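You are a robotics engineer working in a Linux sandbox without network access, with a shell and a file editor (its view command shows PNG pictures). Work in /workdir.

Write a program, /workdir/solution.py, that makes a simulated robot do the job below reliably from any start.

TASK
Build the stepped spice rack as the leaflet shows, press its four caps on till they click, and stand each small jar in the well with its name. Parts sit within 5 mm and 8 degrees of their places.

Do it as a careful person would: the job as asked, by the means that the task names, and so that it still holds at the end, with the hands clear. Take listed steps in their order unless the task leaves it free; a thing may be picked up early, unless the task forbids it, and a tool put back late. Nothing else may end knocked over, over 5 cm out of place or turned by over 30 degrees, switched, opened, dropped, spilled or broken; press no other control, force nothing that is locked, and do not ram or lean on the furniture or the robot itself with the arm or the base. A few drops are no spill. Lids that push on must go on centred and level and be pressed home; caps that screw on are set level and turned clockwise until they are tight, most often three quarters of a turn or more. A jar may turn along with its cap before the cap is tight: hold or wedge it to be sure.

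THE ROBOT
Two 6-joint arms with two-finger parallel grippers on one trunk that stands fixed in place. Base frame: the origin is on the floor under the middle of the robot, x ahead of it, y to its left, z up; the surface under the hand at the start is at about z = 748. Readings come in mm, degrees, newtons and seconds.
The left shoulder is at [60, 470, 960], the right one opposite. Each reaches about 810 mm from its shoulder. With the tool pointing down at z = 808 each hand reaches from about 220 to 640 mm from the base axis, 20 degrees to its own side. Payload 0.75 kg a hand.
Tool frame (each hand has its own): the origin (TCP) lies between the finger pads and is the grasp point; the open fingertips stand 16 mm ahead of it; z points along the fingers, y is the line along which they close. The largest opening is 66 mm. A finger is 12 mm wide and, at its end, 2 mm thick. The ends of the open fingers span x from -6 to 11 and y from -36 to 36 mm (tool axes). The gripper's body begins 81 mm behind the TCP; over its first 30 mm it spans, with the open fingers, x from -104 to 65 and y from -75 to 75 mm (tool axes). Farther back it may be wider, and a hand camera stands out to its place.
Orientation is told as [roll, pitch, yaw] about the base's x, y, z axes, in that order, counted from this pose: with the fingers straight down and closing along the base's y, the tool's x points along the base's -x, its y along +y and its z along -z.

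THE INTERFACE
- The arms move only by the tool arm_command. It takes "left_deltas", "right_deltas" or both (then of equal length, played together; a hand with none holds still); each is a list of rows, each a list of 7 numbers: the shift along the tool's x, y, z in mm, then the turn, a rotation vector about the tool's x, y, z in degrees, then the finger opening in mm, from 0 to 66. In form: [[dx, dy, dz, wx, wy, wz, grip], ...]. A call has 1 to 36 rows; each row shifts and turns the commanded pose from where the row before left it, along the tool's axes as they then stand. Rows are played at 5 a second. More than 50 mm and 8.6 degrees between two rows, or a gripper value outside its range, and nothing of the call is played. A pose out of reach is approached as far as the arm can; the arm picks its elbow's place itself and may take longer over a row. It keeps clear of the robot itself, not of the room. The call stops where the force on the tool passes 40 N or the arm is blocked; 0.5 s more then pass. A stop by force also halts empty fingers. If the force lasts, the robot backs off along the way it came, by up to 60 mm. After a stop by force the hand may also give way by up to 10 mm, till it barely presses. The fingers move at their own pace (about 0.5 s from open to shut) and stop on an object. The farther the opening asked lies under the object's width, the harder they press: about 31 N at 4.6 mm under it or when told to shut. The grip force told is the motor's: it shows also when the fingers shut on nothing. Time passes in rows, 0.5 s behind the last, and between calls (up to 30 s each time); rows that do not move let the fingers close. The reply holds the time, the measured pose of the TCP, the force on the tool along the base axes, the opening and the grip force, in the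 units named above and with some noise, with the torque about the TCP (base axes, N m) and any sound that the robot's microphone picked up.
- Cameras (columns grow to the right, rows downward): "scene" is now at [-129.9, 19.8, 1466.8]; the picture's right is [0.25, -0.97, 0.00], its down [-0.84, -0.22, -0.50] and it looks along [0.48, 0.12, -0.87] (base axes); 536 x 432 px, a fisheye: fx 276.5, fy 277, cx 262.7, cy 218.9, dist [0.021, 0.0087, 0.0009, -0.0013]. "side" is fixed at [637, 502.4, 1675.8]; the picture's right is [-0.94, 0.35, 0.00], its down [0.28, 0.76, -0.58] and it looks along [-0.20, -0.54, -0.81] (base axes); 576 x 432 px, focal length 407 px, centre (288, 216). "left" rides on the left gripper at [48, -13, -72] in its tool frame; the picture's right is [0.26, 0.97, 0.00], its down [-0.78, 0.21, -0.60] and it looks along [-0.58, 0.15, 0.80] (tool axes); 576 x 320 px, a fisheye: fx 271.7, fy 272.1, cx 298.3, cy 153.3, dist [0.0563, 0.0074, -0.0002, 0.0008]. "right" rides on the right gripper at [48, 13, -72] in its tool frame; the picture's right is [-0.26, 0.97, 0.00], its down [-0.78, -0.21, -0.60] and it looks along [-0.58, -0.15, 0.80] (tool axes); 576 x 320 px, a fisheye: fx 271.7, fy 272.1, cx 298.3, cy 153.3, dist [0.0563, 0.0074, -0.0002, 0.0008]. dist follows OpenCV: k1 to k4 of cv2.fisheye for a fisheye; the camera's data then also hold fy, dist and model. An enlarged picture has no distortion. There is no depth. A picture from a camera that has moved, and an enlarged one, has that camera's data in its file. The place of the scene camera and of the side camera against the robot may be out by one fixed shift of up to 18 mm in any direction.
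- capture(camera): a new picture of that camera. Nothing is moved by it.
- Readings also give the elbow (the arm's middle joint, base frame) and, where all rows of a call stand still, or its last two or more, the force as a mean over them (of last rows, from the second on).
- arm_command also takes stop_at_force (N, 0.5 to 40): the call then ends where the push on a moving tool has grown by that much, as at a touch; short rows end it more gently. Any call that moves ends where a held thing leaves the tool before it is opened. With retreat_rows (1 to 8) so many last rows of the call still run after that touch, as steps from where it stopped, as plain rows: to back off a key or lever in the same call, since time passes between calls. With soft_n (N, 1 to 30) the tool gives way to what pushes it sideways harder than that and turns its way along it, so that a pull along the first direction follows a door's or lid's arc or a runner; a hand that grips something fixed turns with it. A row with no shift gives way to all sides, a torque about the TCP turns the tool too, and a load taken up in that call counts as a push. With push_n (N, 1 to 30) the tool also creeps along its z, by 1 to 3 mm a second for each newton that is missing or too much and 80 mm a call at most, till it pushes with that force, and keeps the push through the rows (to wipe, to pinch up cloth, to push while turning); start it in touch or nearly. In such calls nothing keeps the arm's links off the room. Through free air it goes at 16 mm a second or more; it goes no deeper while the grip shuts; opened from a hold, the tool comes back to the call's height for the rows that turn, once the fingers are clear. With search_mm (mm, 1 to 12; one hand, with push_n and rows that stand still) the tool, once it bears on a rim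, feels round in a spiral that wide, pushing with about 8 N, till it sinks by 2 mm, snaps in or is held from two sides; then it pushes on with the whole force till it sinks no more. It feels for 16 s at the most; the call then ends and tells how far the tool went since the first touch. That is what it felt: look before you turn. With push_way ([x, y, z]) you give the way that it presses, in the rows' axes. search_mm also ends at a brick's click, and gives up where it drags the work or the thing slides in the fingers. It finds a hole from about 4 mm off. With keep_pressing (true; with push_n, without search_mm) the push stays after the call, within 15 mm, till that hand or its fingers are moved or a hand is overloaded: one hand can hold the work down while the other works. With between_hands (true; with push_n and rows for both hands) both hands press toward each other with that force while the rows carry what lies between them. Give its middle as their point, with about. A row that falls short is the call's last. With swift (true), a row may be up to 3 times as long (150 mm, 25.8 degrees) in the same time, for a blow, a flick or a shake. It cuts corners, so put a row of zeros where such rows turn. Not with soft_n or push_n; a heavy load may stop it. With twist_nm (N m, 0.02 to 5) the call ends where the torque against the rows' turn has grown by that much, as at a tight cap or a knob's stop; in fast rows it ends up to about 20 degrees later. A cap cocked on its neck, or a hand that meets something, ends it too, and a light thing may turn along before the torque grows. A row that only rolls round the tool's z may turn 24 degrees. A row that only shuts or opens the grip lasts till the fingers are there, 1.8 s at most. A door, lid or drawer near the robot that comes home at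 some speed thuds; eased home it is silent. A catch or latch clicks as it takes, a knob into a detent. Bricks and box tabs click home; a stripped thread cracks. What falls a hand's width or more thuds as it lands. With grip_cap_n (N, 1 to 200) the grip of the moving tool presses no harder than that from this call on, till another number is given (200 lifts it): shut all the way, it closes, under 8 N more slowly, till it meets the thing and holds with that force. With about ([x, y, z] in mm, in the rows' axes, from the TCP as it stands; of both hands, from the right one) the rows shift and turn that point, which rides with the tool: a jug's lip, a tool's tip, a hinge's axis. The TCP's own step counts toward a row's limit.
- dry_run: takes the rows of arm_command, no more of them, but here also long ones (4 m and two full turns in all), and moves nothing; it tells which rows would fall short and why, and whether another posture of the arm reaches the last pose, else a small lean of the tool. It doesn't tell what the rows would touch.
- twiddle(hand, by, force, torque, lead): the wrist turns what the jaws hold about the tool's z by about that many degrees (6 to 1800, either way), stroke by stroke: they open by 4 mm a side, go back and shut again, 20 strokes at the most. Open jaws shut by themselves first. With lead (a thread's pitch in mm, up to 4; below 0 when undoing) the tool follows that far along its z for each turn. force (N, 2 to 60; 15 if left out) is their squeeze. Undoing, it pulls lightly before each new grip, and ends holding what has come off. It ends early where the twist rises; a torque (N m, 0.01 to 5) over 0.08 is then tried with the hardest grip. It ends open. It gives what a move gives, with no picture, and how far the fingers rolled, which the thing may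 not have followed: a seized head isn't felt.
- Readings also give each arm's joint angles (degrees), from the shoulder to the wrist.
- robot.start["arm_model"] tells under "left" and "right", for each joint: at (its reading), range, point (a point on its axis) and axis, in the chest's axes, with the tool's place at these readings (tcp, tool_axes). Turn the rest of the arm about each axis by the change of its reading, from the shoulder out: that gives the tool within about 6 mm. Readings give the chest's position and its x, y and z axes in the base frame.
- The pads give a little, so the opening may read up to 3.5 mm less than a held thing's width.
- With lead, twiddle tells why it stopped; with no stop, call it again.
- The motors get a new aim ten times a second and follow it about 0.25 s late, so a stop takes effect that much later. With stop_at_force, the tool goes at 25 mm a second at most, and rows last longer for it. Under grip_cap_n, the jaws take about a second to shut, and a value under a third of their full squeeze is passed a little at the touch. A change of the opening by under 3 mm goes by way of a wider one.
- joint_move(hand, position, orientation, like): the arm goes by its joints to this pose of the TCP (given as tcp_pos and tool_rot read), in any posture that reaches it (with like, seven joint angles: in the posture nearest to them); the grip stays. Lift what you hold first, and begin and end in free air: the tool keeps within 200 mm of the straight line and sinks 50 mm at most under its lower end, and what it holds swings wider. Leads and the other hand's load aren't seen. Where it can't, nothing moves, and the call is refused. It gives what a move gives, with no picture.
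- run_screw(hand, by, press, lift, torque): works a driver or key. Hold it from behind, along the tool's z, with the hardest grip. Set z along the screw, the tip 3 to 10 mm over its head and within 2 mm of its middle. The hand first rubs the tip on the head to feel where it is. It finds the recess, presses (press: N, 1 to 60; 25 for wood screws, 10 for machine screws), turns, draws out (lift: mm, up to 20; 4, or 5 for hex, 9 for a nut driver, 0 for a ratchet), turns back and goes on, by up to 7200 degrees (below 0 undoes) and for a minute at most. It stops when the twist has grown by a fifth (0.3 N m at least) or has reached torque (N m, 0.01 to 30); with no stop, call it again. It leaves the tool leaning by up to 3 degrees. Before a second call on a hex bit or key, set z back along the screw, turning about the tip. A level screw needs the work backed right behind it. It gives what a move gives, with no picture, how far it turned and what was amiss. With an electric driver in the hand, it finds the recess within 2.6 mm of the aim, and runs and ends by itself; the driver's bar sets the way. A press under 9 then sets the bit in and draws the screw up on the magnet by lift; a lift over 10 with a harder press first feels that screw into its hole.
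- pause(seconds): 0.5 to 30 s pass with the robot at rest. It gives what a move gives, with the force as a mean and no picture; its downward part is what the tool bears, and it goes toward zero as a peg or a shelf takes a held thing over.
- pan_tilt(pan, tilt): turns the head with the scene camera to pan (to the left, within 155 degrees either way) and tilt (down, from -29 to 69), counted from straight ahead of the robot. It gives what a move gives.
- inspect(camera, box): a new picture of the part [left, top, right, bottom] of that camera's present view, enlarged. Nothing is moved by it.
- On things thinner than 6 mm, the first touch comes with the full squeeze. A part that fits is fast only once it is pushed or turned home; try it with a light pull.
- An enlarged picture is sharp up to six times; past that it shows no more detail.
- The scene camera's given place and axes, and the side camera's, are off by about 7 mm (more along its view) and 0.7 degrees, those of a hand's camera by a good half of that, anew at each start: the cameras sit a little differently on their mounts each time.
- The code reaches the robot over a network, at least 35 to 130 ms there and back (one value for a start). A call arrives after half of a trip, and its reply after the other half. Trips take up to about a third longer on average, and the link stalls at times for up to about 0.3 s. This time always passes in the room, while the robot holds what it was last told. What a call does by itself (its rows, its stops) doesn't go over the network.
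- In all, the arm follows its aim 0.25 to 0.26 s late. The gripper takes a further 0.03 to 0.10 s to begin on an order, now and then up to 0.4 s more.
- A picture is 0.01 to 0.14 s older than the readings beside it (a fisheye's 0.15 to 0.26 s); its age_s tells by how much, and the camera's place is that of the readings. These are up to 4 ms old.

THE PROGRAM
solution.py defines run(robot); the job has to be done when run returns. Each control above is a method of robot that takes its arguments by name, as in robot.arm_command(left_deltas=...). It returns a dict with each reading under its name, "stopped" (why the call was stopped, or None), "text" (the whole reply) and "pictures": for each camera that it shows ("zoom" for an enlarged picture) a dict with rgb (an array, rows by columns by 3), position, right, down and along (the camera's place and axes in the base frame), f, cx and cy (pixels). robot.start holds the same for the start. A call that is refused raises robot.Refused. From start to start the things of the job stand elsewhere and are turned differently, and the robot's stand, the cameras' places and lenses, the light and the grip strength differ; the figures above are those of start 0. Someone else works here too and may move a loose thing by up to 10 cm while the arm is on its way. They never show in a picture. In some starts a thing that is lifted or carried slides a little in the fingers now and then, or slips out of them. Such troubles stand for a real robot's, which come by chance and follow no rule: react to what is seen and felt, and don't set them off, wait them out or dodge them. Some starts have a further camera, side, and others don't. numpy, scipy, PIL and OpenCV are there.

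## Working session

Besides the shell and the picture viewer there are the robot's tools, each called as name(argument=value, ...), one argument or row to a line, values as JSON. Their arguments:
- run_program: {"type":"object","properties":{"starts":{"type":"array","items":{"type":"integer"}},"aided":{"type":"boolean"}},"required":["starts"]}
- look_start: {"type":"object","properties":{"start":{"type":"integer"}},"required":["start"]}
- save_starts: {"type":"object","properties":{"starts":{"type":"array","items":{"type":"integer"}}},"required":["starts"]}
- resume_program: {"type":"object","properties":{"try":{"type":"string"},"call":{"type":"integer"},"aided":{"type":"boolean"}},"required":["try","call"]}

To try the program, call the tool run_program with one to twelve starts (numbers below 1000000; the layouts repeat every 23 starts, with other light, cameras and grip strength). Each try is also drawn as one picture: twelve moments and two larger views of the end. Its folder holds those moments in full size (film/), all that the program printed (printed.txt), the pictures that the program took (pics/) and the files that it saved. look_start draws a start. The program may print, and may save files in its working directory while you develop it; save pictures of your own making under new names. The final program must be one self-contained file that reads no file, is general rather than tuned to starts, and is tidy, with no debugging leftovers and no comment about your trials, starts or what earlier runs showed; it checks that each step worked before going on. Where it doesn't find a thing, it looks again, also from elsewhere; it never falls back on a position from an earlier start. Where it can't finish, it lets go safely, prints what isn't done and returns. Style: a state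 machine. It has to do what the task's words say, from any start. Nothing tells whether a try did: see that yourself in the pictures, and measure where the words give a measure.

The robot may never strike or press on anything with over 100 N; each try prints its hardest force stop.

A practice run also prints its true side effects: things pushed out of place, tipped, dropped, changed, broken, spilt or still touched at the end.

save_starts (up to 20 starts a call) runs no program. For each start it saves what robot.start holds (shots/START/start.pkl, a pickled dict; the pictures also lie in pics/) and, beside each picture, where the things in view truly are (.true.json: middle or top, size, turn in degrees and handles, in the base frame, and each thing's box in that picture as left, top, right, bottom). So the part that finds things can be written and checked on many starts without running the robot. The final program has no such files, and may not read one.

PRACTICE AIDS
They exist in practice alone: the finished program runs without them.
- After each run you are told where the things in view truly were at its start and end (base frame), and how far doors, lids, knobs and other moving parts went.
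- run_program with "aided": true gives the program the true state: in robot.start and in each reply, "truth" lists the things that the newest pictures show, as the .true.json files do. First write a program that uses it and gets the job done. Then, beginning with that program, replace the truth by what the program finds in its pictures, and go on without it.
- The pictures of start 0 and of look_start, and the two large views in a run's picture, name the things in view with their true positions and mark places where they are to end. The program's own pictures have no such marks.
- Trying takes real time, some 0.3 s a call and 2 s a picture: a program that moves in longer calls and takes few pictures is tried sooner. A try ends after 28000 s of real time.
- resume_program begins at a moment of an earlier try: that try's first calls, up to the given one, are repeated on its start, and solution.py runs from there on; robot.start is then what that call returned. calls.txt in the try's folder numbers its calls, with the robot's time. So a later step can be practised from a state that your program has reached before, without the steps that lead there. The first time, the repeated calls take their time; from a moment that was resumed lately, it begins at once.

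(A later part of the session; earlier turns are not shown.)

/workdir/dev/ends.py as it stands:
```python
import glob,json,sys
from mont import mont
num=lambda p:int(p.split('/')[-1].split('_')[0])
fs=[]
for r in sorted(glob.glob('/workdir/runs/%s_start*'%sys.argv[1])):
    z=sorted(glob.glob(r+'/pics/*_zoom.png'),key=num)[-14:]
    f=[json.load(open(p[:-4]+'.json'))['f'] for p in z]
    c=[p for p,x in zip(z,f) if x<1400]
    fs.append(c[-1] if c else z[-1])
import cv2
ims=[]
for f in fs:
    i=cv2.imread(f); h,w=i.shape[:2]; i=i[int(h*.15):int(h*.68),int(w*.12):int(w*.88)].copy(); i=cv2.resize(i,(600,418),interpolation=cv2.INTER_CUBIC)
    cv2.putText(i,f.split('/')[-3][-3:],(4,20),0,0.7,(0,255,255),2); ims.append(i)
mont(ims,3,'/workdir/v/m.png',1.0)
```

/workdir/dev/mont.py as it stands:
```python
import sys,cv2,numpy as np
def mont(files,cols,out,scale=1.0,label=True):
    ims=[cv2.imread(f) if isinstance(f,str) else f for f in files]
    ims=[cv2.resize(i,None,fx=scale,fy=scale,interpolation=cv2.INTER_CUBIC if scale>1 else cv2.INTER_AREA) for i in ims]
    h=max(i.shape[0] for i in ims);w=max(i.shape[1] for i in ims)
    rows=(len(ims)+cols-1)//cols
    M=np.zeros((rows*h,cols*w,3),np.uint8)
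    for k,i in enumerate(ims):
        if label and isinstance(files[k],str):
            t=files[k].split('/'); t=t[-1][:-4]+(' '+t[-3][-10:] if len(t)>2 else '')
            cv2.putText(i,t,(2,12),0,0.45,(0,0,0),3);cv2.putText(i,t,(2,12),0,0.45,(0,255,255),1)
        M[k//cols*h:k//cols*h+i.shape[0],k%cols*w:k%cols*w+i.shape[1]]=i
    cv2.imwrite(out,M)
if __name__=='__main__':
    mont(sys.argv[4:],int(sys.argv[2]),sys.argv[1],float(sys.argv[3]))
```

run_program(
  starts=[160,161,162,163,164,165,166,167,168,169,170,171],
)

```text
start 160: the program ran to its end; ended at 1033 s after 527 calls; force stops 0; side effects: none; picture: runs/052_start160/film.png
truly, at the start (base frame, mm): spice rack plinth middle [550.0, 40.0, 770.0], turned -90.0 degrees; stepped side middle [385.0, 130.0, 822.0], turned -180.0 degrees; stepped side middle [385.0, -50.0, 822.0], turned -180.0 degrees; small salt jar middle [427.0, 14.0, 795.0], turned 175.0 degrees; small paprika jar middle [583.0, -367.0, 795.0], turned 110.0 degrees; small dill jar middle [491.0, -313.0, 795.0], turned 77.0 degrees; small turmeric jar middle [326.0, -52.0, 795.0], turned -2.0 degrees; small pepper jar middle [697.0, -310.0, 783.0], turned -71.0 degrees; light jar shelf middle [490.0, 310.0, 767.0], turned 0.0 degrees; small cinnamon jar middle [397.0, -351.0, 795.0], turned -26.0 degrees; small poppy jar middle [349.0, -278.0, 795.0], turned 177.0 degrees; small curry jar middle [670.0, -410.0, 783.0], turned 170.0 degrees; small sumac jar middle [413.0, -437.0, 783.0], turned 55.0 degrees; small rose jar middle [473.0, -182.0, 795.0], turned 149.0 degrees; dark jar shelf middle [490.0, 400.0, 767.0], turned 0.0 degrees; notched rail middle [490.0, 243.0, 770.0], turned 0.0 degrees
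truly, at the end (base frame, mm): spice rack plinth middle [508.0, 40.0, 770.0], turned -90.0 degrees; stepped side middle [508.0, 185.0, 830.0], turned -90.0 degrees; stepped side middle [509.0, -105.0, 830.0], turned -90.0 degrees; small salt jar middle [467.0, 143.0, 840.0], turned -95.0 degrees; small paprika jar middle [467.0, 91.0, 840.0], turned 131.0 degrees; small dill jar middle [468.0, 42.0, 840.0], turned 78.0 degrees; small turmeric jar middle [467.0, -11.0, 840.0], turned 68.0 degrees; small pepper jar middle [467.0, -61.0, 840.0], turned -81.0 degrees; light jar shelf middle [466.0, 41.0, 805.0], turned -90.0 degrees; small cinnamon jar middle [528.0, 143.0, 888.0], turned -99.0 degrees; small poppy jar middle [529.0, 91.0, 888.0], turned -47.0 degrees; small curry jar middle [531.0, 41.0, 888.0], turned -168.0 degrees; small sumac jar middle [531.0, -10.0, 888.0], turned 66.0 degrees; small rose jar middle [531.0, -61.0, 888.0], turned 158.0 degrees; dark jar shelf middle [529.0, 41.0, 853.0], turned -90.0 degrees; notched rail middle [571.0, 41.0, 883.0], turned -90.0 degrees
The rack is built and filled.

start 161: the program ran to its end; ended at 933 s after 503 calls; force stops 0; side effects: none; picture: runs/052_start161/film.png
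truly, at the start (base frame, mm): spice rack plinth middle [550.0, -60.0, 770.0], turned -90.0 degrees; stepped side middle [385.0, 30.0, 822.0], turned -180.0 degrees; stepped side middle [385.0, -150.0, 822.0], turned -180.0 degrees; small salt jar middle [710.0, -348.0, 783.0], turned -72.0 degrees; small paprika jar middle [345.0, -324.0, 795.0], turned -6.0 degrees; small dill jar middle [337.0, -137.0, 795.0], turned -169.0 degrees; small turmeric jar middle [550.0, -280.0, 795.0], turned -81.0 degrees; small pepper jar middle [681.0, -483.0, 783.0], turned -94.0 degrees; light jar shelf middle [490.0, 210.0, 767.0], turned 0.0 degrees; small cinnamon jar middle [598.0, -538.0, 768.0], turned -180.0 degrees; small poppy jar middle [505.0, -534.0, 783.0], turned 42.0 degrees; small curry jar middle [472.0, -296.0, 795.0], turned -166.0 degrees; small sumac jar middle [326.0, -439.0, 795.0], turned 131.0 degrees; small rose jar middle [515.0, -393.0, 795.0], turned 163.0 degrees; dark jar shelf middle [537.0, 336.0, 767.0], turned -11.0 degrees; notched rail middle [490.0, 143.0, 770.0], turned 0.0 degrees
truly, at the end (base frame, mm): spice rack plinth middle [512.0, -60.0, 770.0], turned -90.0 degrees; stepped side middle [513.0, 85.0, 830.0], turned -90.0 degrees; stepped side middle [511.0, -205.0, 830.0], turned -91.0 degrees; small salt jar middle [473.0, 44.0, 840.0], turned -31.0 degrees; small paprika jar middle [472.0, -8.0, 840.0], turned -30.0 degrees; small dill jar middle [470.0, -59.0, 840.0], turned -129.0 degrees; small turmeric jar middle [470.0, -110.0, 840.0], turned -131.0 degrees; small pepper jar middle [471.0, -161.0, 840.0], turned -94.0 degrees; light jar shelf middle [471.0, -60.0, 805.0], turned -90.0 degrees; small cinnamon jar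 middle [535.0, 43.0, 888.0], turned -179.0 degrees; small poppy jar middle [534.0, -8.0, 888.0], turned 63.0 degrees; small curry jar middle [534.0, -59.0, 888.0], turned -176.0 degrees; small sumac jar middle [533.0, -110.0, 888.0], turned 51.0 degrees; small rose jar middle [532.0, -161.0, 888.0], turned 167.0 degrees; dark jar shelf middle [533.0, -60.0, 853.0], turned -90.0 degrees; notched rail middle [575.0, -60.0, 883.0], turned -90.0 degrees
The rack is built and filled.

start 162: the program ran to its end; ended at 1129 s after 601 calls; force stops 0; side effects: none; picture: runs/052_start162/film.png
truly, at the start (base frame, mm): spice rack plinth middle [514.0, 78.0, 770.0], turned -90.0 degrees; stepped side middle [349.0, 167.0, 822.0], turned -180.0 degrees; stepped side middle [350.0, -13.0, 822.0], turned -180.0 degrees; small salt jar middle [506.0, -382.0, 783.0], turned -123.0 degrees; small paprika jar middle [620.0, -225.0, 795.0], turned -132.0 degrees; small dill jar middle [455.0, -203.0, 795.0], turned 3.0 degrees; small turmeric jar middle [287.0, 65.0, 795.0], turned -44.0 degrees; small pepper jar middle [371.0, -305.0, 795.0], turned 55.0 degrees; light jar shelf middle [453.0, 348.0, 767.0], turned 0.0 degrees; small cinnamon jar middle [522.0, -140.0, 795.0], turned 112.0 degrees; small poppy jar middle [516.0, -216.0, 795.0], turned -99.0 degrees; small curry jar middle [598.0, -308.0, 795.0], turned 105.0 degrees; small sumac jar middle [596.0, -381.0, 783.0], turned -46.0 degrees; small rose jar middle [370.0, -395.0, 783.0], turned -14.0 degrees; dark jar shelf middle [491.0, 481.0, 767.0], turned -11.0 degrees; notched rail middle [453.0, 281.0, 770.0], turned 0.0 degrees
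truly, at the end (base frame, mm): spice rack plinth middle [514.0, 78.0, 770.0], turned -90.0 degrees; stepped side middle [512.0, 223.0, 830.0], turned -90.0 degrees; stepped side middle [515.0, -67.0, 830.0], turned -90.0 degrees; small salt jar middle [471.0, 180.0, 840.0], turned -92.0 degrees; small paprika jar middle [471.0, 130.0, 840.0], turned 179.0 degrees; small dill jar middle [474.0, 80.0, 840.0], turned -15.0 degrees; small turmeric jar middle [473.0, 26.0, 840.0], turned -92.0 degrees; small pepper jar middle [473.0, -24.0, 840.0], turned -27.0 degrees; light jar shelf middle [472.0, 78.0, 805.0], turned -89.0 degrees; small cinnamon jar middle [532.0, 182.0, 888.0], turned -127.0 degrees; small poppy jar middle [534.0, 129.0, 888.0], turned -107.0 degrees; small curry jar middle [536.0, 78.0, 888.0], turned 16.0 degrees; small sumac jar middle [537.0, 29.0, 888.0], turned -30.0 degrees; small rose jar middle [537.0, -22.0, 888.0], turned -83.0 degrees; dark jar shelf middle [535.0, 79.0, 853.0], turned -89.0 degrees; notched rail middle [577.0, 79.0, 883.0], turned -89.0 degrees
Backing off: stopped in row 4 (right hand): the held thing left the tool; the commanded pose is now the measured one
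Backing off: stopped in row 4 (right hand): the held thing left the tool; the commanded pose is now the measured one
The rack is built and filled.

start 163: the program ran to its end; ended at 1183 s after 602 calls; force stops 0; side effects: none; picture: runs/052_start163/film.png
truly, at the start (base frame, mm): spice rack plinth middle [550.0, 40.0, 770.0], turned -90.0 degrees; stepped side middle [385.0, 130.0, 822.0], turned -180.0 degrees; stepped side middle [385.0, -50.0, 822.0], turned -180.0 degrees; small salt jar middle [425.0, -61.0, 795.0], turned -4.0 degrees; small paprika jar middle [550.0, -367.0, 795.0], turned 48.0 degrees; small dill jar middle [352.0, -386.0, 795.0], turned -44.0 degrees; small turmeric jar middle [328.0, -57.0, 795.0], turned 80.0 degrees; small pepper jar middle [621.0, -253.0, 795.0], turned -135.0 degrees; light jar shelf middle [490.0, 310.0, 767.0], turned 0.0 degrees; small cinnamon jar middle [701.0, -255.0, 783.0], turned -94.0 degrees; small poppy jar middle [715.0, -337.0, 783.0], turned 120.0 degrees; small curry jar middle [425.0, -302.0, 795.0], turned -86.0 degrees; small sumac jar middle [638.0, -180.0, 795.0], turned 139.0 degrees; small rose jar middle [509.0, -450.0, 783.0], turned 159.0 degrees; dark jar shelf middle [527.0, 481.0, 765.0], turned 6.0 degrees; notched rail middle [490.0, 243.0, 770.0], turned 0.0 degrees
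truly, at the end (base frame, mm): spice rack plinth middle [510.0, 42.0, 770.0], turned -90.0 degrees; stepped side middle [509.0, 187.0, 830.0], turned -90.0 degrees; stepped side middle [510.0, -103.0, 830.0], turned -90.0 degrees; small salt jar middle [465.0, 146.0, 840.0], turned -41.0 degrees; small paprika jar middle [468.0, 94.0, 840.0], turned 60.0 degrees; small dill jar middle [468.0, 44.0, 840.0], turned -93.0 degrees; small turmeric jar middle [466.0, -9.0, 840.0], turned 141.0 degrees; small pepper jar middle [468.0, -60.0, 840.0], turned -134.0 degrees; light jar shelf middle [467.0, 43.0, 805.0], turned -90.0 degrees; small cinnamon jar middle [529.0, 144.0, 888.0], turned -164.0 degrees; small poppy jar middle [530.0, 93.0, 888.0], turned 64.0 degrees; small curry jar middle [532.0, 42.0, 888.0], turned -85.0 degrees; small sumac jar middle [532.0, -8.0, 888.0], turned 166.0 degrees; small rose jar middle [532.0, -61.0, 888.0], turned 170.0 degrees; dark jar shelf middle [530.0, 42.0, 853.0], turned -89.0 degrees; notched rail middle [573.0, 43.0, 883.0], turned -90.0 degrees
Backing off: stopped in row 8 (left hand): the held thing left the tool; the commanded pose is now the measured one
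Backing off: stopped in row 4 (right hand): the held thing left the tool; the commanded pose is now the measured one
The rack is built and filled.

start 164: the program ran to its end; ended at 1309 s after 646 calls; force stops 0; side effects: none; picture: runs/052_start164/film.png
truly, at the start (base frame, mm): spice rack plinth middle [553.0, -26.0, 770.0], turned -91.0 degrees; stepped side middle [390.0, 67.0, 822.0], turned 179.0 degrees; stepped side middle [386.0, -113.0, 822.0], turned 179.0 degrees; small salt jar middle [333.0, -156.0, 795.0], turned -9.0 degrees; small paprika jar middle [427.0, -528.0, 783.0], turned -16.0 degrees; small dill jar middle [589.0, -512.0, 768.0], turned -1.0 degrees; small turmeric jar middle [410.0, -245.0, 795.0], turned 50.0 degrees; small pepper jar middle [730.0, -466.0, 768.0], turned 46.0 degrees; light jar shelf middle [498.0, 245.0, 767.0], turned -1.0 degrees; small cinnamon jar middle [619.0, -247.0, 795.0], turned -109.0 degrees; small poppy jar middle [622.0, -326.0, 795.0], turned -134.0 degrees; small curry jar middle [346.0, -324.0, 795.0], turned 81.0 degrees; small sumac jar middle [428.0, -313.0, 795.0], turned -172.0 degrees; small rose jar middle [311.0, -471.0, 783.0], turned -139.0 degrees; dark jar shelf middle [485.0, 418.0, 766.0], turned 26.0 degrees; notched rail middle [497.0, 178.0, 770.0], turned -1.0 degrees
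truly, at the end (base frame, mm): spice rack plinth middle [515.0, -25.0, 770.0], turned -91.0 degrees; stepped side middle [518.0, 120.0, 830.0], turned -91.0 degrees; stepped side middle [514.0, -170.0, 830.0], turned -91.0 degrees; small salt jar middle [475.0, 78.0, 840.0], turned -21.0 degrees; small paprika jar middle [476.0, 29.0, 840.0], turned -7.0 degrees; small dill jar middle [476.0, -23.0, 840.0], turned 58.0 degrees; small turmeric jar middle [475.0, -74.0, 840.0], turned 30.0 degrees; small pepper jar middle [474.0, -125.0, 840.0], turned 69.0 degrees; light jar shelf middle [474.0, -24.0, 805.0], turned -91.0 degrees; small cinnamon jar middle [538.0, 76.0, 888.0], turned 160.0 degrees; small poppy jar middle [537.0, 26.0, 888.0], turned -116.0 degrees; small curry jar middle [538.0, -24.0, 888.0], turned 40.0 degrees; small sumac jar middle [538.0, -74.0, 888.0], turned -172.0 degrees; small rose jar middle [538.0, -125.0, 888.0], turned 101.0 degrees; dark jar shelf middle [537.0, -25.0, 853.0], turned -91.0 degrees; notched rail middle [579.0, -26.0, 883.0], turned -91.0 degrees
The rack is built and filled.

start 165: the program ran to its end; ended at 935 s after 478 calls; force stops 0; side effects: none; picture: runs/052_start165/film.png
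truly, at the start (base frame, mm): spice rack plinth middle [500.0, 90.0, 770.0], turned -90.0 degrees; stepped side middle [335.0, 180.0, 822.0], turned -180.0 degrees; stepped side middle [335.0, 0.0, 822.0], turned -180.0 degrees; small salt jar middle [354.0, -260.0, 795.0], turned -175.0 degrees; small paprika jar middle [365.0, -188.0, 795.0], turned -171.0 degrees; small dill jar middle [445.0, -401.0, 768.0], turned 1.0 degrees; small turmeric jar middle [657.0, -243.0, 783.0], turned -159.0 degrees; small pepper jar middle [372.0, -48.0, 795.0], turned -90.0 degrees; light jar shelf middle [440.0, 360.0, 767.0], turned 0.0 degrees; small cinnamon jar middle [526.0, -272.0, 795.0], turned 154.0 degrees; small poppy jar middle [289.0, -78.0, 795.0], turned -144.0 degrees; small curry jar middle [498.0, -122.0, 795.0], turned -130.0 degrees; small sumac jar middle [298.0, -231.0, 795.0], turned 4.0 degrees; small rose jar middle [361.0, -395.0, 768.0], turned -1.0 degrees; dark jar shelf middle [477.0, 531.0, 765.0], turned 173.0 degrees; notched rail middle [440.0, 293.0, 770.0], turned 0.0 degrees
truly, at the end (base frame, mm): spice rack plinth middle [500.0, 89.0, 770.0], turned -90.0 degrees; stepped side middle [501.0, 235.0, 830.0], turned -90.0 degrees; stepped side middle [499.0, -55.0, 830.0], turned -90.0 degrees; small salt jar middle [459.0, 192.0, 840.0], turned -115.0 degrees; small paprika jar middle [459.0, 140.0, 840.0], turned 168.0 degrees; small dill jar middle [459.0, 91.0, 840.0], turned 64.0 degrees; small turmeric jar middle [458.0, 40.0, 840.0], turned -99.0 degrees; small pepper jar middle [458.0, -13.0, 840.0], turned -49.0 degrees; light jar shelf middle [458.0, 90.0, 805.0], turned -90.0 degrees; small cinnamon jar middle [523.0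, 192.0, 888.0], turned -85.0 degrees; small poppy jar middle [521.0, 139.0, 888.0], turned -155.0 degrees; small curry jar middle [522.0, 89.0, 888.0], turned 139.0 degrees; small sumac jar middle [522.0, 39.0, 888.0], turned -46.0 degrees; small rose jar middle [522.0, -14.0, 888.0], turned 56.0 degrees; dark jar shelf middle [521.0, 89.0, 853.0], turned -90.0 degrees; notched rail middle [563.0, 89.0, 883.0], turned -90.0 degrees
The rack is built and filled.

start 166: the program ran to its end; ended at 2275 s after 844 calls; force stops 0; side effects: none; picture: runs/052_start166/film.png
truly, at the start (base frame, mm): spice rack plinth middle [550.0, 40.0, 770.0], turned -90.0 degrees; stepped side middle [385.0, 130.0, 822.0], turned -180.0 degrees; stepped side middle [385.0, -50.0, 822.0], turned -180.0 degrees; small salt jar middle [623.0, -313.0, 795.0], turned -23.0 degrees; small paprika jar middle [410.0, -218.0, 795.0], turned 178.0 degrees; small dill jar middle [413.0, -342.0, 795.0], turned -163.0 degrees; small turmeric jar middle [508.0, -415.0, 783.0], turned -135.0 degrees; small pepper jar middle [386.0, -438.0, 783.0], turned -122.0 degrees; light jar shelf middle [490.0, 310.0, 767.0], turned 0.0 degrees; small cinnamon jar middle [577.0, -169.0, 795.0], turned 129.0 degrees; small poppy jar middle [611.0, -246.0, 795.0], turned 126.0 degrees; small curry jar middle [577.0, -435.0, 783.0], turned 160.0 degrees; small sumac jar middle [483.0, -323.0, 795.0], turned -64.0 degrees; small rose jar middle [724.0, -404.0, 768.0], turned 77.0 degrees; dark jar shelf middle [526.0, 396.0, 767.0], turned 6.0 degrees; notched rail middle [490.0, 243.0, 770.0], turned 0.0 degrees
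truly, at the end (base frame, mm): spice rack plinth middle [493.0, 58.0, 779.0], turned -82.0 degrees; stepped side middle [475.0, 200.0, 844.0], turned -82.0 degrees; stepped side middle [519.0, -87.0, 841.0], turned -82.0 degrees; small salt jar middle [623.0, -313.0, 795.0], turned -23.0 degrees; small paprika jar middle [410.0, -218.0, 795.0], turned 178.0 degrees; small dill jar middle [413.0, -342.0, 795.0], turned -163.0 degrees; small turmeric jar middle [508.0, -415.0, 783.0], turned -135.0 degrees; small pepper jar middle [386.0, -438.0, 783.0], turned -122.0 degrees; light jar shelf middle [455.0, 51.0, 818.0], turned -81.0 degrees; small cinnamon jar middle [577.0, -169.0, 795.0], turned 129.0 degrees; small poppy jar middle [611.0, -246.0, 795.0], turned 126.0 degrees; small curry jar middle [577.0, -435.0, 783.0], turned 160.0 degrees; small sumac jar middle [483.0, -323.0, 795.0], turned -64.0 degrees; small rose jar middle [724.0, -404.0, 768.0], turned 77.0 degrees; dark jar shelf middle [519.0, 37.0, 835.0], turned -99.0 degrees; notched rail middle [495.0, 237.0, 765.0], turned 4.0 degrees
Backing off: stopped in row 3 (left hand): the held thing left the tool; the commanded pose is now the measured one
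Backing off: stopped in row 6 (left hand): the held thing left the tool; the commanded pose is now the measured one
Not done: dark shelf, left cap of the light shelf, right cap of the light shelf, left cap of the dark shelf, right cap of the dark shelf, rail, rose jar, sumac jar, curry jar, poppy jar, cinnamon jar, pepper jar, turmeric jar, dill jar, paprika jar, salt jar

start 167: the program ran to its end; ended at 1279 s after 677 calls; force stops 0; side effects: none; picture: runs/052_start167/film.png
truly, at the start (base frame, mm): spice rack plinth middle [500.0, 90.0, 770.0], turned -90.0 degrees; stepped side middle [335.0, 180.0, 822.0], turned -180.0 degrees; stepped side middle [335.0, 0.0, 822.0], turned -180.0 degrees; small salt jar middle [278.0, -91.0, 795.0], turned 69.0 degrees; small paprika jar middle [348.0, -388.0, 768.0], turned 180.0 degrees; small dill jar middle [526.0, -109.0, 795.0], turned 169.0 degrees; small turmeric jar middle [433.0, -209.0, 795.0], turned -115.0 degrees; small pepper jar middle [277.0, 47.0, 795.0], turned -84.0 degrees; light jar shelf middle [440.0, 360.0, 767.0], turned 0.0 degrees; small cinnamon jar middle [535.0, -403.0, 768.0], turned -4.0 degrees; small poppy jar middle [678.0, -215.0, 768.0], turned -91.0 degrees; small curry jar middle [437.0, -384.0, 783.0], turned 68.0 degrees; small sumac jar middle [531.0, -198.0, 795.0], turned 129.0 degrees; small rose jar middle [646.0, -281.0, 783.0], turned -78.0 degrees; dark jar shelf middle [441.0, 497.0, 767.0], turned -3.0 degrees; notched rail middle [440.0, 293.0, 770.0], turned 0.0 degrees
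truly, at the end (base frame, mm): spice rack plinth middle [504.0, 95.0, 770.0], turned -89.0 degrees; stepped side middle [503.0, 240.0, 830.0], turned -89.0 degrees; stepped side middle [506.0, -50.0, 830.0], turned -89.0 degrees; small salt jar middle [461.0, 195.0, 840.0], turned -140.0 degrees; small paprika jar middle [462.0, 144.0, 840.0], turned 157.0 degrees; small dill jar middle [464.0, 95.0, 840.0], turned -139.0 degrees; small turmeric jar middle [465.0, 45.0, 840.0], turned -53.0 degrees; small pepper jar middle [465.0, -9.0, 840.0], turned -133.0 degrees; light jar shelf middle [463.0, 94.0, 805.0], turned -89.0 degrees; small cinnamon jar middle [524.0, 197.0, 888.0], turned -76.0 degrees; small poppy jar middle [524.0, 146.0, 888.0], turned -100.0 degrees; small curry jar middle [526.0, 94.0, 888.0], turned 79.0 degrees; small sumac jar middle [528.0, 45.0, 888.0], turned 151.0 degrees; small rose jar middle [528.0, -6.0, 888.0], turned -37.0 degrees; dark jar shelf middle [526.0, 96.0, 853.0], turned -89.0 degrees; notched rail middle [567.0, 96.0, 883.0], turned -89.0 degrees
The rack is built and filled.

start 168: the program ran to its end; ended at 1003 s after 539 calls; force stops 0; side effects: none; picture: runs/052_start168/film.png
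truly, at the start (base frame, mm): spice rack plinth middle [550.0, -60.0, 770.0], turned -90.0 degrees; stepped side middle [385.0, 30.0, 822.0], turned -180.0 degrees; stepped side middle [385.0, -150.0, 822.0], turned -180.0 degrees; small salt jar middle [422.0, -279.0, 795.0], turned 177.0 degrees; small paprika jar middle [499.0, -546.0, 783.0], turned -103.0 degrees; small dill jar middle [610.0, -555.0, 768.0], turned -180.0 degrees; small turmeric jar middle [326.0, -170.0, 795.0], turned -91.0 degrees; small pepper jar middle [551.0, -426.0, 795.0], turned -97.0 degrees; light jar shelf middle [490.0, 210.0, 767.0], turned 0.0 degrees; small cinnamon jar middle [709.0, -354.0, 783.0], turned 104.0 degrees; small poppy jar middle [579.0, -295.0, 795.0], turned 120.0 degrees; small curry jar middle [690.0, -419.0, 783.0], turned -128.0 degrees; small sumac jar middle [362.0, -416.0, 795.0], turned 109.0 degrees; small rose jar middle [447.0, -554.0, 768.0], turned -177.0 degrees; dark jar shelf middle [475.0, 385.0, 766.0], turned -150.0 degrees; notched rail middle [490.0, 143.0, 770.0], turned 0.0 degrees
truly, at the end (base frame, mm): spice rack plinth middle [511.0, -57.0, 770.0], turned -90.0 degrees; stepped side middle [511.0, 88.0, 830.0], turned -90.0 degrees; stepped side middle [512.0, -202.0, 830.0], turned -90.0 degrees; small salt jar middle [470.0, 45.0, 840.0], turned 157.0 degrees; small paprika jar middle [471.0, -5.0, 840.0], turned -73.0 degrees; small dill jar middle [471.0, -56.0, 840.0], turned 164.0 degrees; small turmeric jar middle [471.0, -108.0, 840.0], turned -141.0 degrees; small pepper jar middle [472.0, -159.0, 840.0], turned -100.0 degrees; light jar shelf middle [470.0, -58.0, 805.0], turned -90.0 degrees; small cinnamon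 jar middle [534.0, 47.0, 888.0], turned 169.0 degrees; small poppy jar middle [534.0, -4.0, 888.0], turned 129.0 degrees; small curry jar middle [534.0, -55.0, 888.0], turned -68.0 degrees; small sumac jar middle [535.0, -106.0, 888.0], turned 69.0 degrees; small rose jar middle [535.0, -159.0, 888.0], turned -2.0 degrees; dark jar shelf middle [533.0, -56.0, 853.0], turned -90.0 degrees; notched rail middle [575.0, -57.0, 883.0], turned -90.0 degrees
The rack is built and filled.

start 169: the program ran to its end; ended at 1011 s after 521 calls; force stops 0; side effects: none; picture: runs/052_start169/film.png
truly, at the start (base frame, mm): spice rack plinth middle [550.0, 40.0, 770.0], turned -90.0 degrees; stepped side middle [385.0, 130.0, 822.0], turned -180.0 degrees; stepped side middle [385.0, -50.0, 822.0], turned -180.0 degrees; small salt jar middle [470.0, -444.0, 783.0], turned 93.0 degrees; small paprika jar middle [559.0, -171.0, 795.0], turned 16.0 degrees; small dill jar middle [622.0, -419.0, 783.0], turned 37.0 degrees; small turmeric jar middle [459.0, -187.0, 795.0], turned -95.0 degrees; small pepper jar middle [354.0, -422.0, 783.0], turned -66.0 degrees; light jar shelf middle [490.0, 310.0, 767.0], turned 0.0 degrees; small cinnamon jar middle [592.0, -321.0, 795.0], turned -131.0 degrees; small poppy jar middle [699.0, -375.0, 783.0], turned -65.0 degrees; small curry jar middle [476.0, -376.0, 795.0], turned 79.0 degrees; small sumac jar middle [697.0, -283.0, 783.0], turned -139.0 degrees; small rose jar middle [548.0, -435.0, 783.0], turned 146.0 degrees; dark jar shelf middle [474.0, 415.0, 767.0], turned -170.0 degrees; notched rail middle [490.0, 243.0, 770.0], turned 0.0 degrees
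truly, at the end (base frame, mm): spice rack plinth middle [510.0, 40.0, 770.0], turned -90.0 degrees; stepped side middle [510.0, 185.0, 830.0], turned -90.0 degrees; stepped side middle [511.0, -105.0, 830.0], turned -90.0 degrees; small salt jar middle [470.0, 143.0, 840.0], turned -157.0 degrees; small paprika jar middle [469.0, 93.0, 840.0], turned 6.0 degrees; small dill jar middle [470.0, 41.0, 840.0], turned 58.0 degrees; small turmeric jar middle [470.0, -9.0, 840.0], turned -35.0 degrees; small pepper jar middle [471.0, -62.0, 840.0], turned 173.0 degrees; light jar shelf middle [469.0, 40.0, 805.0], turned -90.0 degrees; small cinnamon jar middle [533.0, 143.0, 888.0], turned 179.0 degrees; small poppy jar middle [534.0, 91.0, 888.0], turned -125.0 degrees; small curry jar middle [533.0, 40.0, 888.0], turned 79.0 degrees; small sumac jar middle [533.0, -10.0, 888.0], turned -99.0 degrees; small rose jar middle [532.0, -61.0, 888.0], turned 166.0 degrees; dark jar shelf middle [532.0, 40.0, 853.0], turned -90.0 degrees; notched rail middle [574.0, 40.0, 883.0], turned -90.0 degrees
The rack is built and filled.

start 170: the program ran to its end; ended at 1130 s after 579 calls; force stops 0; side effects: none; picture: runs/052_start170/film.png
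truly, at the start (base frame, mm): spice rack plinth middle [551.0, -6.0, 770.0], turned -89.0 degrees; stepped side middle [384.0, 80.0, 822.0], turned -179.0 degrees; stepped side middle [388.0, -100.0, 822.0], turned -179.0 degrees; small salt jar middle [530.0, -462.0, 783.0], turned 70.0 degrees; small paprika jar middle [627.0, -299.0, 795.0], turned -98.0 degrees; small dill jar middle [686.0, -453.0, 783.0], turned 180.0 degrees; small turmeric jar middle [327.0, -60.0, 795.0], turned 119.0 degrees; small pepper jar middle [615.0, -499.0, 768.0], turned -179.0 degrees; light jar shelf middle [485.0, 262.0, 767.0], turned 1.0 degrees; small cinnamon jar middle [626.0, -225.0, 795.0], turned -107.0 degrees; small poppy jar middle [512.0, -292.0, 795.0], turned -78.0 degrees; small curry jar middle [449.0, -544.0, 783.0], turned 0.0 degrees; small sumac jar middle [511.0, -378.0, 795.0], turned -169.0 degrees; small rose jar middle [691.0, -344.0, 783.0], turned -67.0 degrees; dark jar shelf middle [484.0, 352.0, 767.0], turned 1.0 degrees; notched rail middle [487.0, 195.0, 770.0], turned 1.0 degrees
truly, at the end (base frame, mm): spice rack plinth middle [525.0, -10.0, 770.0], turned -99.0 degrees; stepped side middle [547.0, 134.0, 830.0], turned -99.0 degrees; stepped side middle [503.0, -153.0, 830.0], turned -99.0 degrees; small salt jar middle [501.0, 97.0, 840.0], turned 11.0 degrees; small paprika jar middle [493.0, 47.0, 840.0], turned -56.0 degrees; small dill jar middle [484.0, -3.0, 840.0], turned -138.0 degrees; small turmeric jar middle [476.0, -54.0, 840.0], turned 160.0 degrees; small pepper jar middle [466.0, -105.0, 840.0], turned 122.0 degrees; light jar shelf middle [484.0, -3.0, 805.0], turned -99.0 degrees; small cinnamon jar middle [563.0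, 88.0, 888.0], turned 135.0 degrees; small poppy jar middle [554.0, 37.0, 888.0], turned -87.0 degrees; small curry jar middle [546.0, -13.0, 888.0], turned 12.0 degrees; small sumac jar middle [537.0, -64.0, 888.0], turned -158.0 degrees; small rose jar middle [529.0, -113.0, 888.0], turned -75.0 degrees; dark jar shelf middle [546.0, -13.0, 853.0], turned -99.0 degrees; notched rail middle [588.0, -19.0, 883.0], turned -99.0 degrees
The rack is built and filled.

start 171: the program ran to its end; ended at 1030 s after 537 calls; force stops 0; side effects: none; picture: runs/052_start171/film.png
truly, at the start (base frame, mm): spice rack plinth middle [543.0, -62.0, 770.0], turned -90.0 degrees; stepped side middle [378.0, 29.0, 822.0], turned 180.0 degrees; stepped side middle [377.0, -151.0, 822.0], turned 180.0 degrees; small salt jar middle [368.0, -388.0, 795.0], turned -179.0 degrees; small paprika jar middle [498.0, -265.0, 795.0], turned 106.0 degrees; small dill jar middle [320.0, -478.0, 795.0], turned -116.0 degrees; small turmeric jar middle [502.0, -350.0, 795.0], turned -167.0 degrees; small pepper jar middle [322.0, -67.0, 795.0], turned -101.0 degrees; light jar shelf middle [484.0, 209.0, 767.0], turned 0.0 degrees; small cinnamon jar middle [471.0, -430.0, 795.0], turned -145.0 degrees; small poppy jar middle [673.0, -337.0, 783.0], turned -93.0 degrees; small curry jar middle [403.0, -295.0, 795.0], turned 105.0 degrees; small sumac jar middle [550.0, -435.0, 795.0], turned -155.0 degrees; small rose jar middle [545.0, -561.0, 768.0], turned 176.0 degrees; dark jar shelf middle [548.0, 365.0, 767.0], turned 22.0 degrees; notched rail middle [484.0, 142.0, 770.0], turned 0.0 degrees
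truly, at the end (base frame, mm): spice rack plinth middle [544.0, -61.0, 770.0], turned -90.0 degrees; stepped side middle [545.0, 84.0, 830.0], turned -90.0 degrees; stepped side middle [543.0, -206.0, 830.0], turned -90.0 degrees; small salt jar middle [504.0, 43.0, 840.0], turned 141.0 degrees; small paprika jar middle [504.0, -8.0, 840.0], turned 95.0 degrees; small dill jar middle [503.0, -59.0, 840.0], turned 163.0 degrees; small turmeric jar middle [501.0, -110.0, 840.0], turned 123.0 degrees; small pepper jar middle [503.0, -162.0, 840.0], turned -102.0 degrees; light jar shelf middle [503.0, -60.0, 805.0], turned -90.0 degrees; small cinnamon jar middle [565.0, 42.0, 888.0], turned -106.0 degrees; small poppy jar middle [566.0, -9.0, 888.0], turned -63.0 degrees; small curry jar middle [567.0, -59.0, 888.0], turned 95.0 degrees; small sumac jar middle [566.0, -111.0, 888.0], turned -95.0 degrees; small rose jar middle [566.0, -162.0, 888.0], turned -20.0 degrees; dark jar shelf middle [565.0, -60.0, 853.0], turned -90.0 degrees; notched rail middle [608.0, -61.0, 883.0], turned -90.0 degrees
The rack is built and filled.
```

```bash
cd /workdir/dev; python ends.py 052; grep -n "left the tool\|stopped" ../runs/052_start166/calls.txt | head; awk 'NR%20==0' ../runs/052_start166/calls.txt | cut -c1-40 | tr '\n' ';'
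```

```text
20 55.0 s capture;40 110.6 s capture;60 186.1 s inspect;80 221.9 s arm_command;100 263.8 s capture;120 304.3 s capture;140 333.6 s arm_command;160 365.7 s inspect;180 395.9 s arm_command;200 419.2 s arm_command;220 447.4 s capture;240 477.0 s capture;260 507.3 s arm_command;280 537.2 s arm_command;300 565.1 s arm_command;320 600.5 s inspect;340 630.9 s arm_command;360 663.5 s arm_command;380 699.6 s arm_command;400 755.8 s capture;420 811.3 s inspect;440 895.7 s arm_command;460 985.5 s inspect;480 1035.0 s arm_command;500 1124.2 s capture;520 1193.1 s arm_command;540 1261.5 s capture;560 1338.3 s inspect;580 1404.2 s arm_command;600 1501.8 s capture;620 1552.5 s capture;640 1636.5 s arm_command;660 1700.2 s inspect;680 1782.1 s arm_command;700 1870.5 s arm_command;720 1908.8 s capture;740 1990.8 s arm_command;760 2058.4 s capture;780 2121.1 s arm_command;800 2197.7 s inspect;820 2232.1 s capture;840 2265.2 s arm_command;
```

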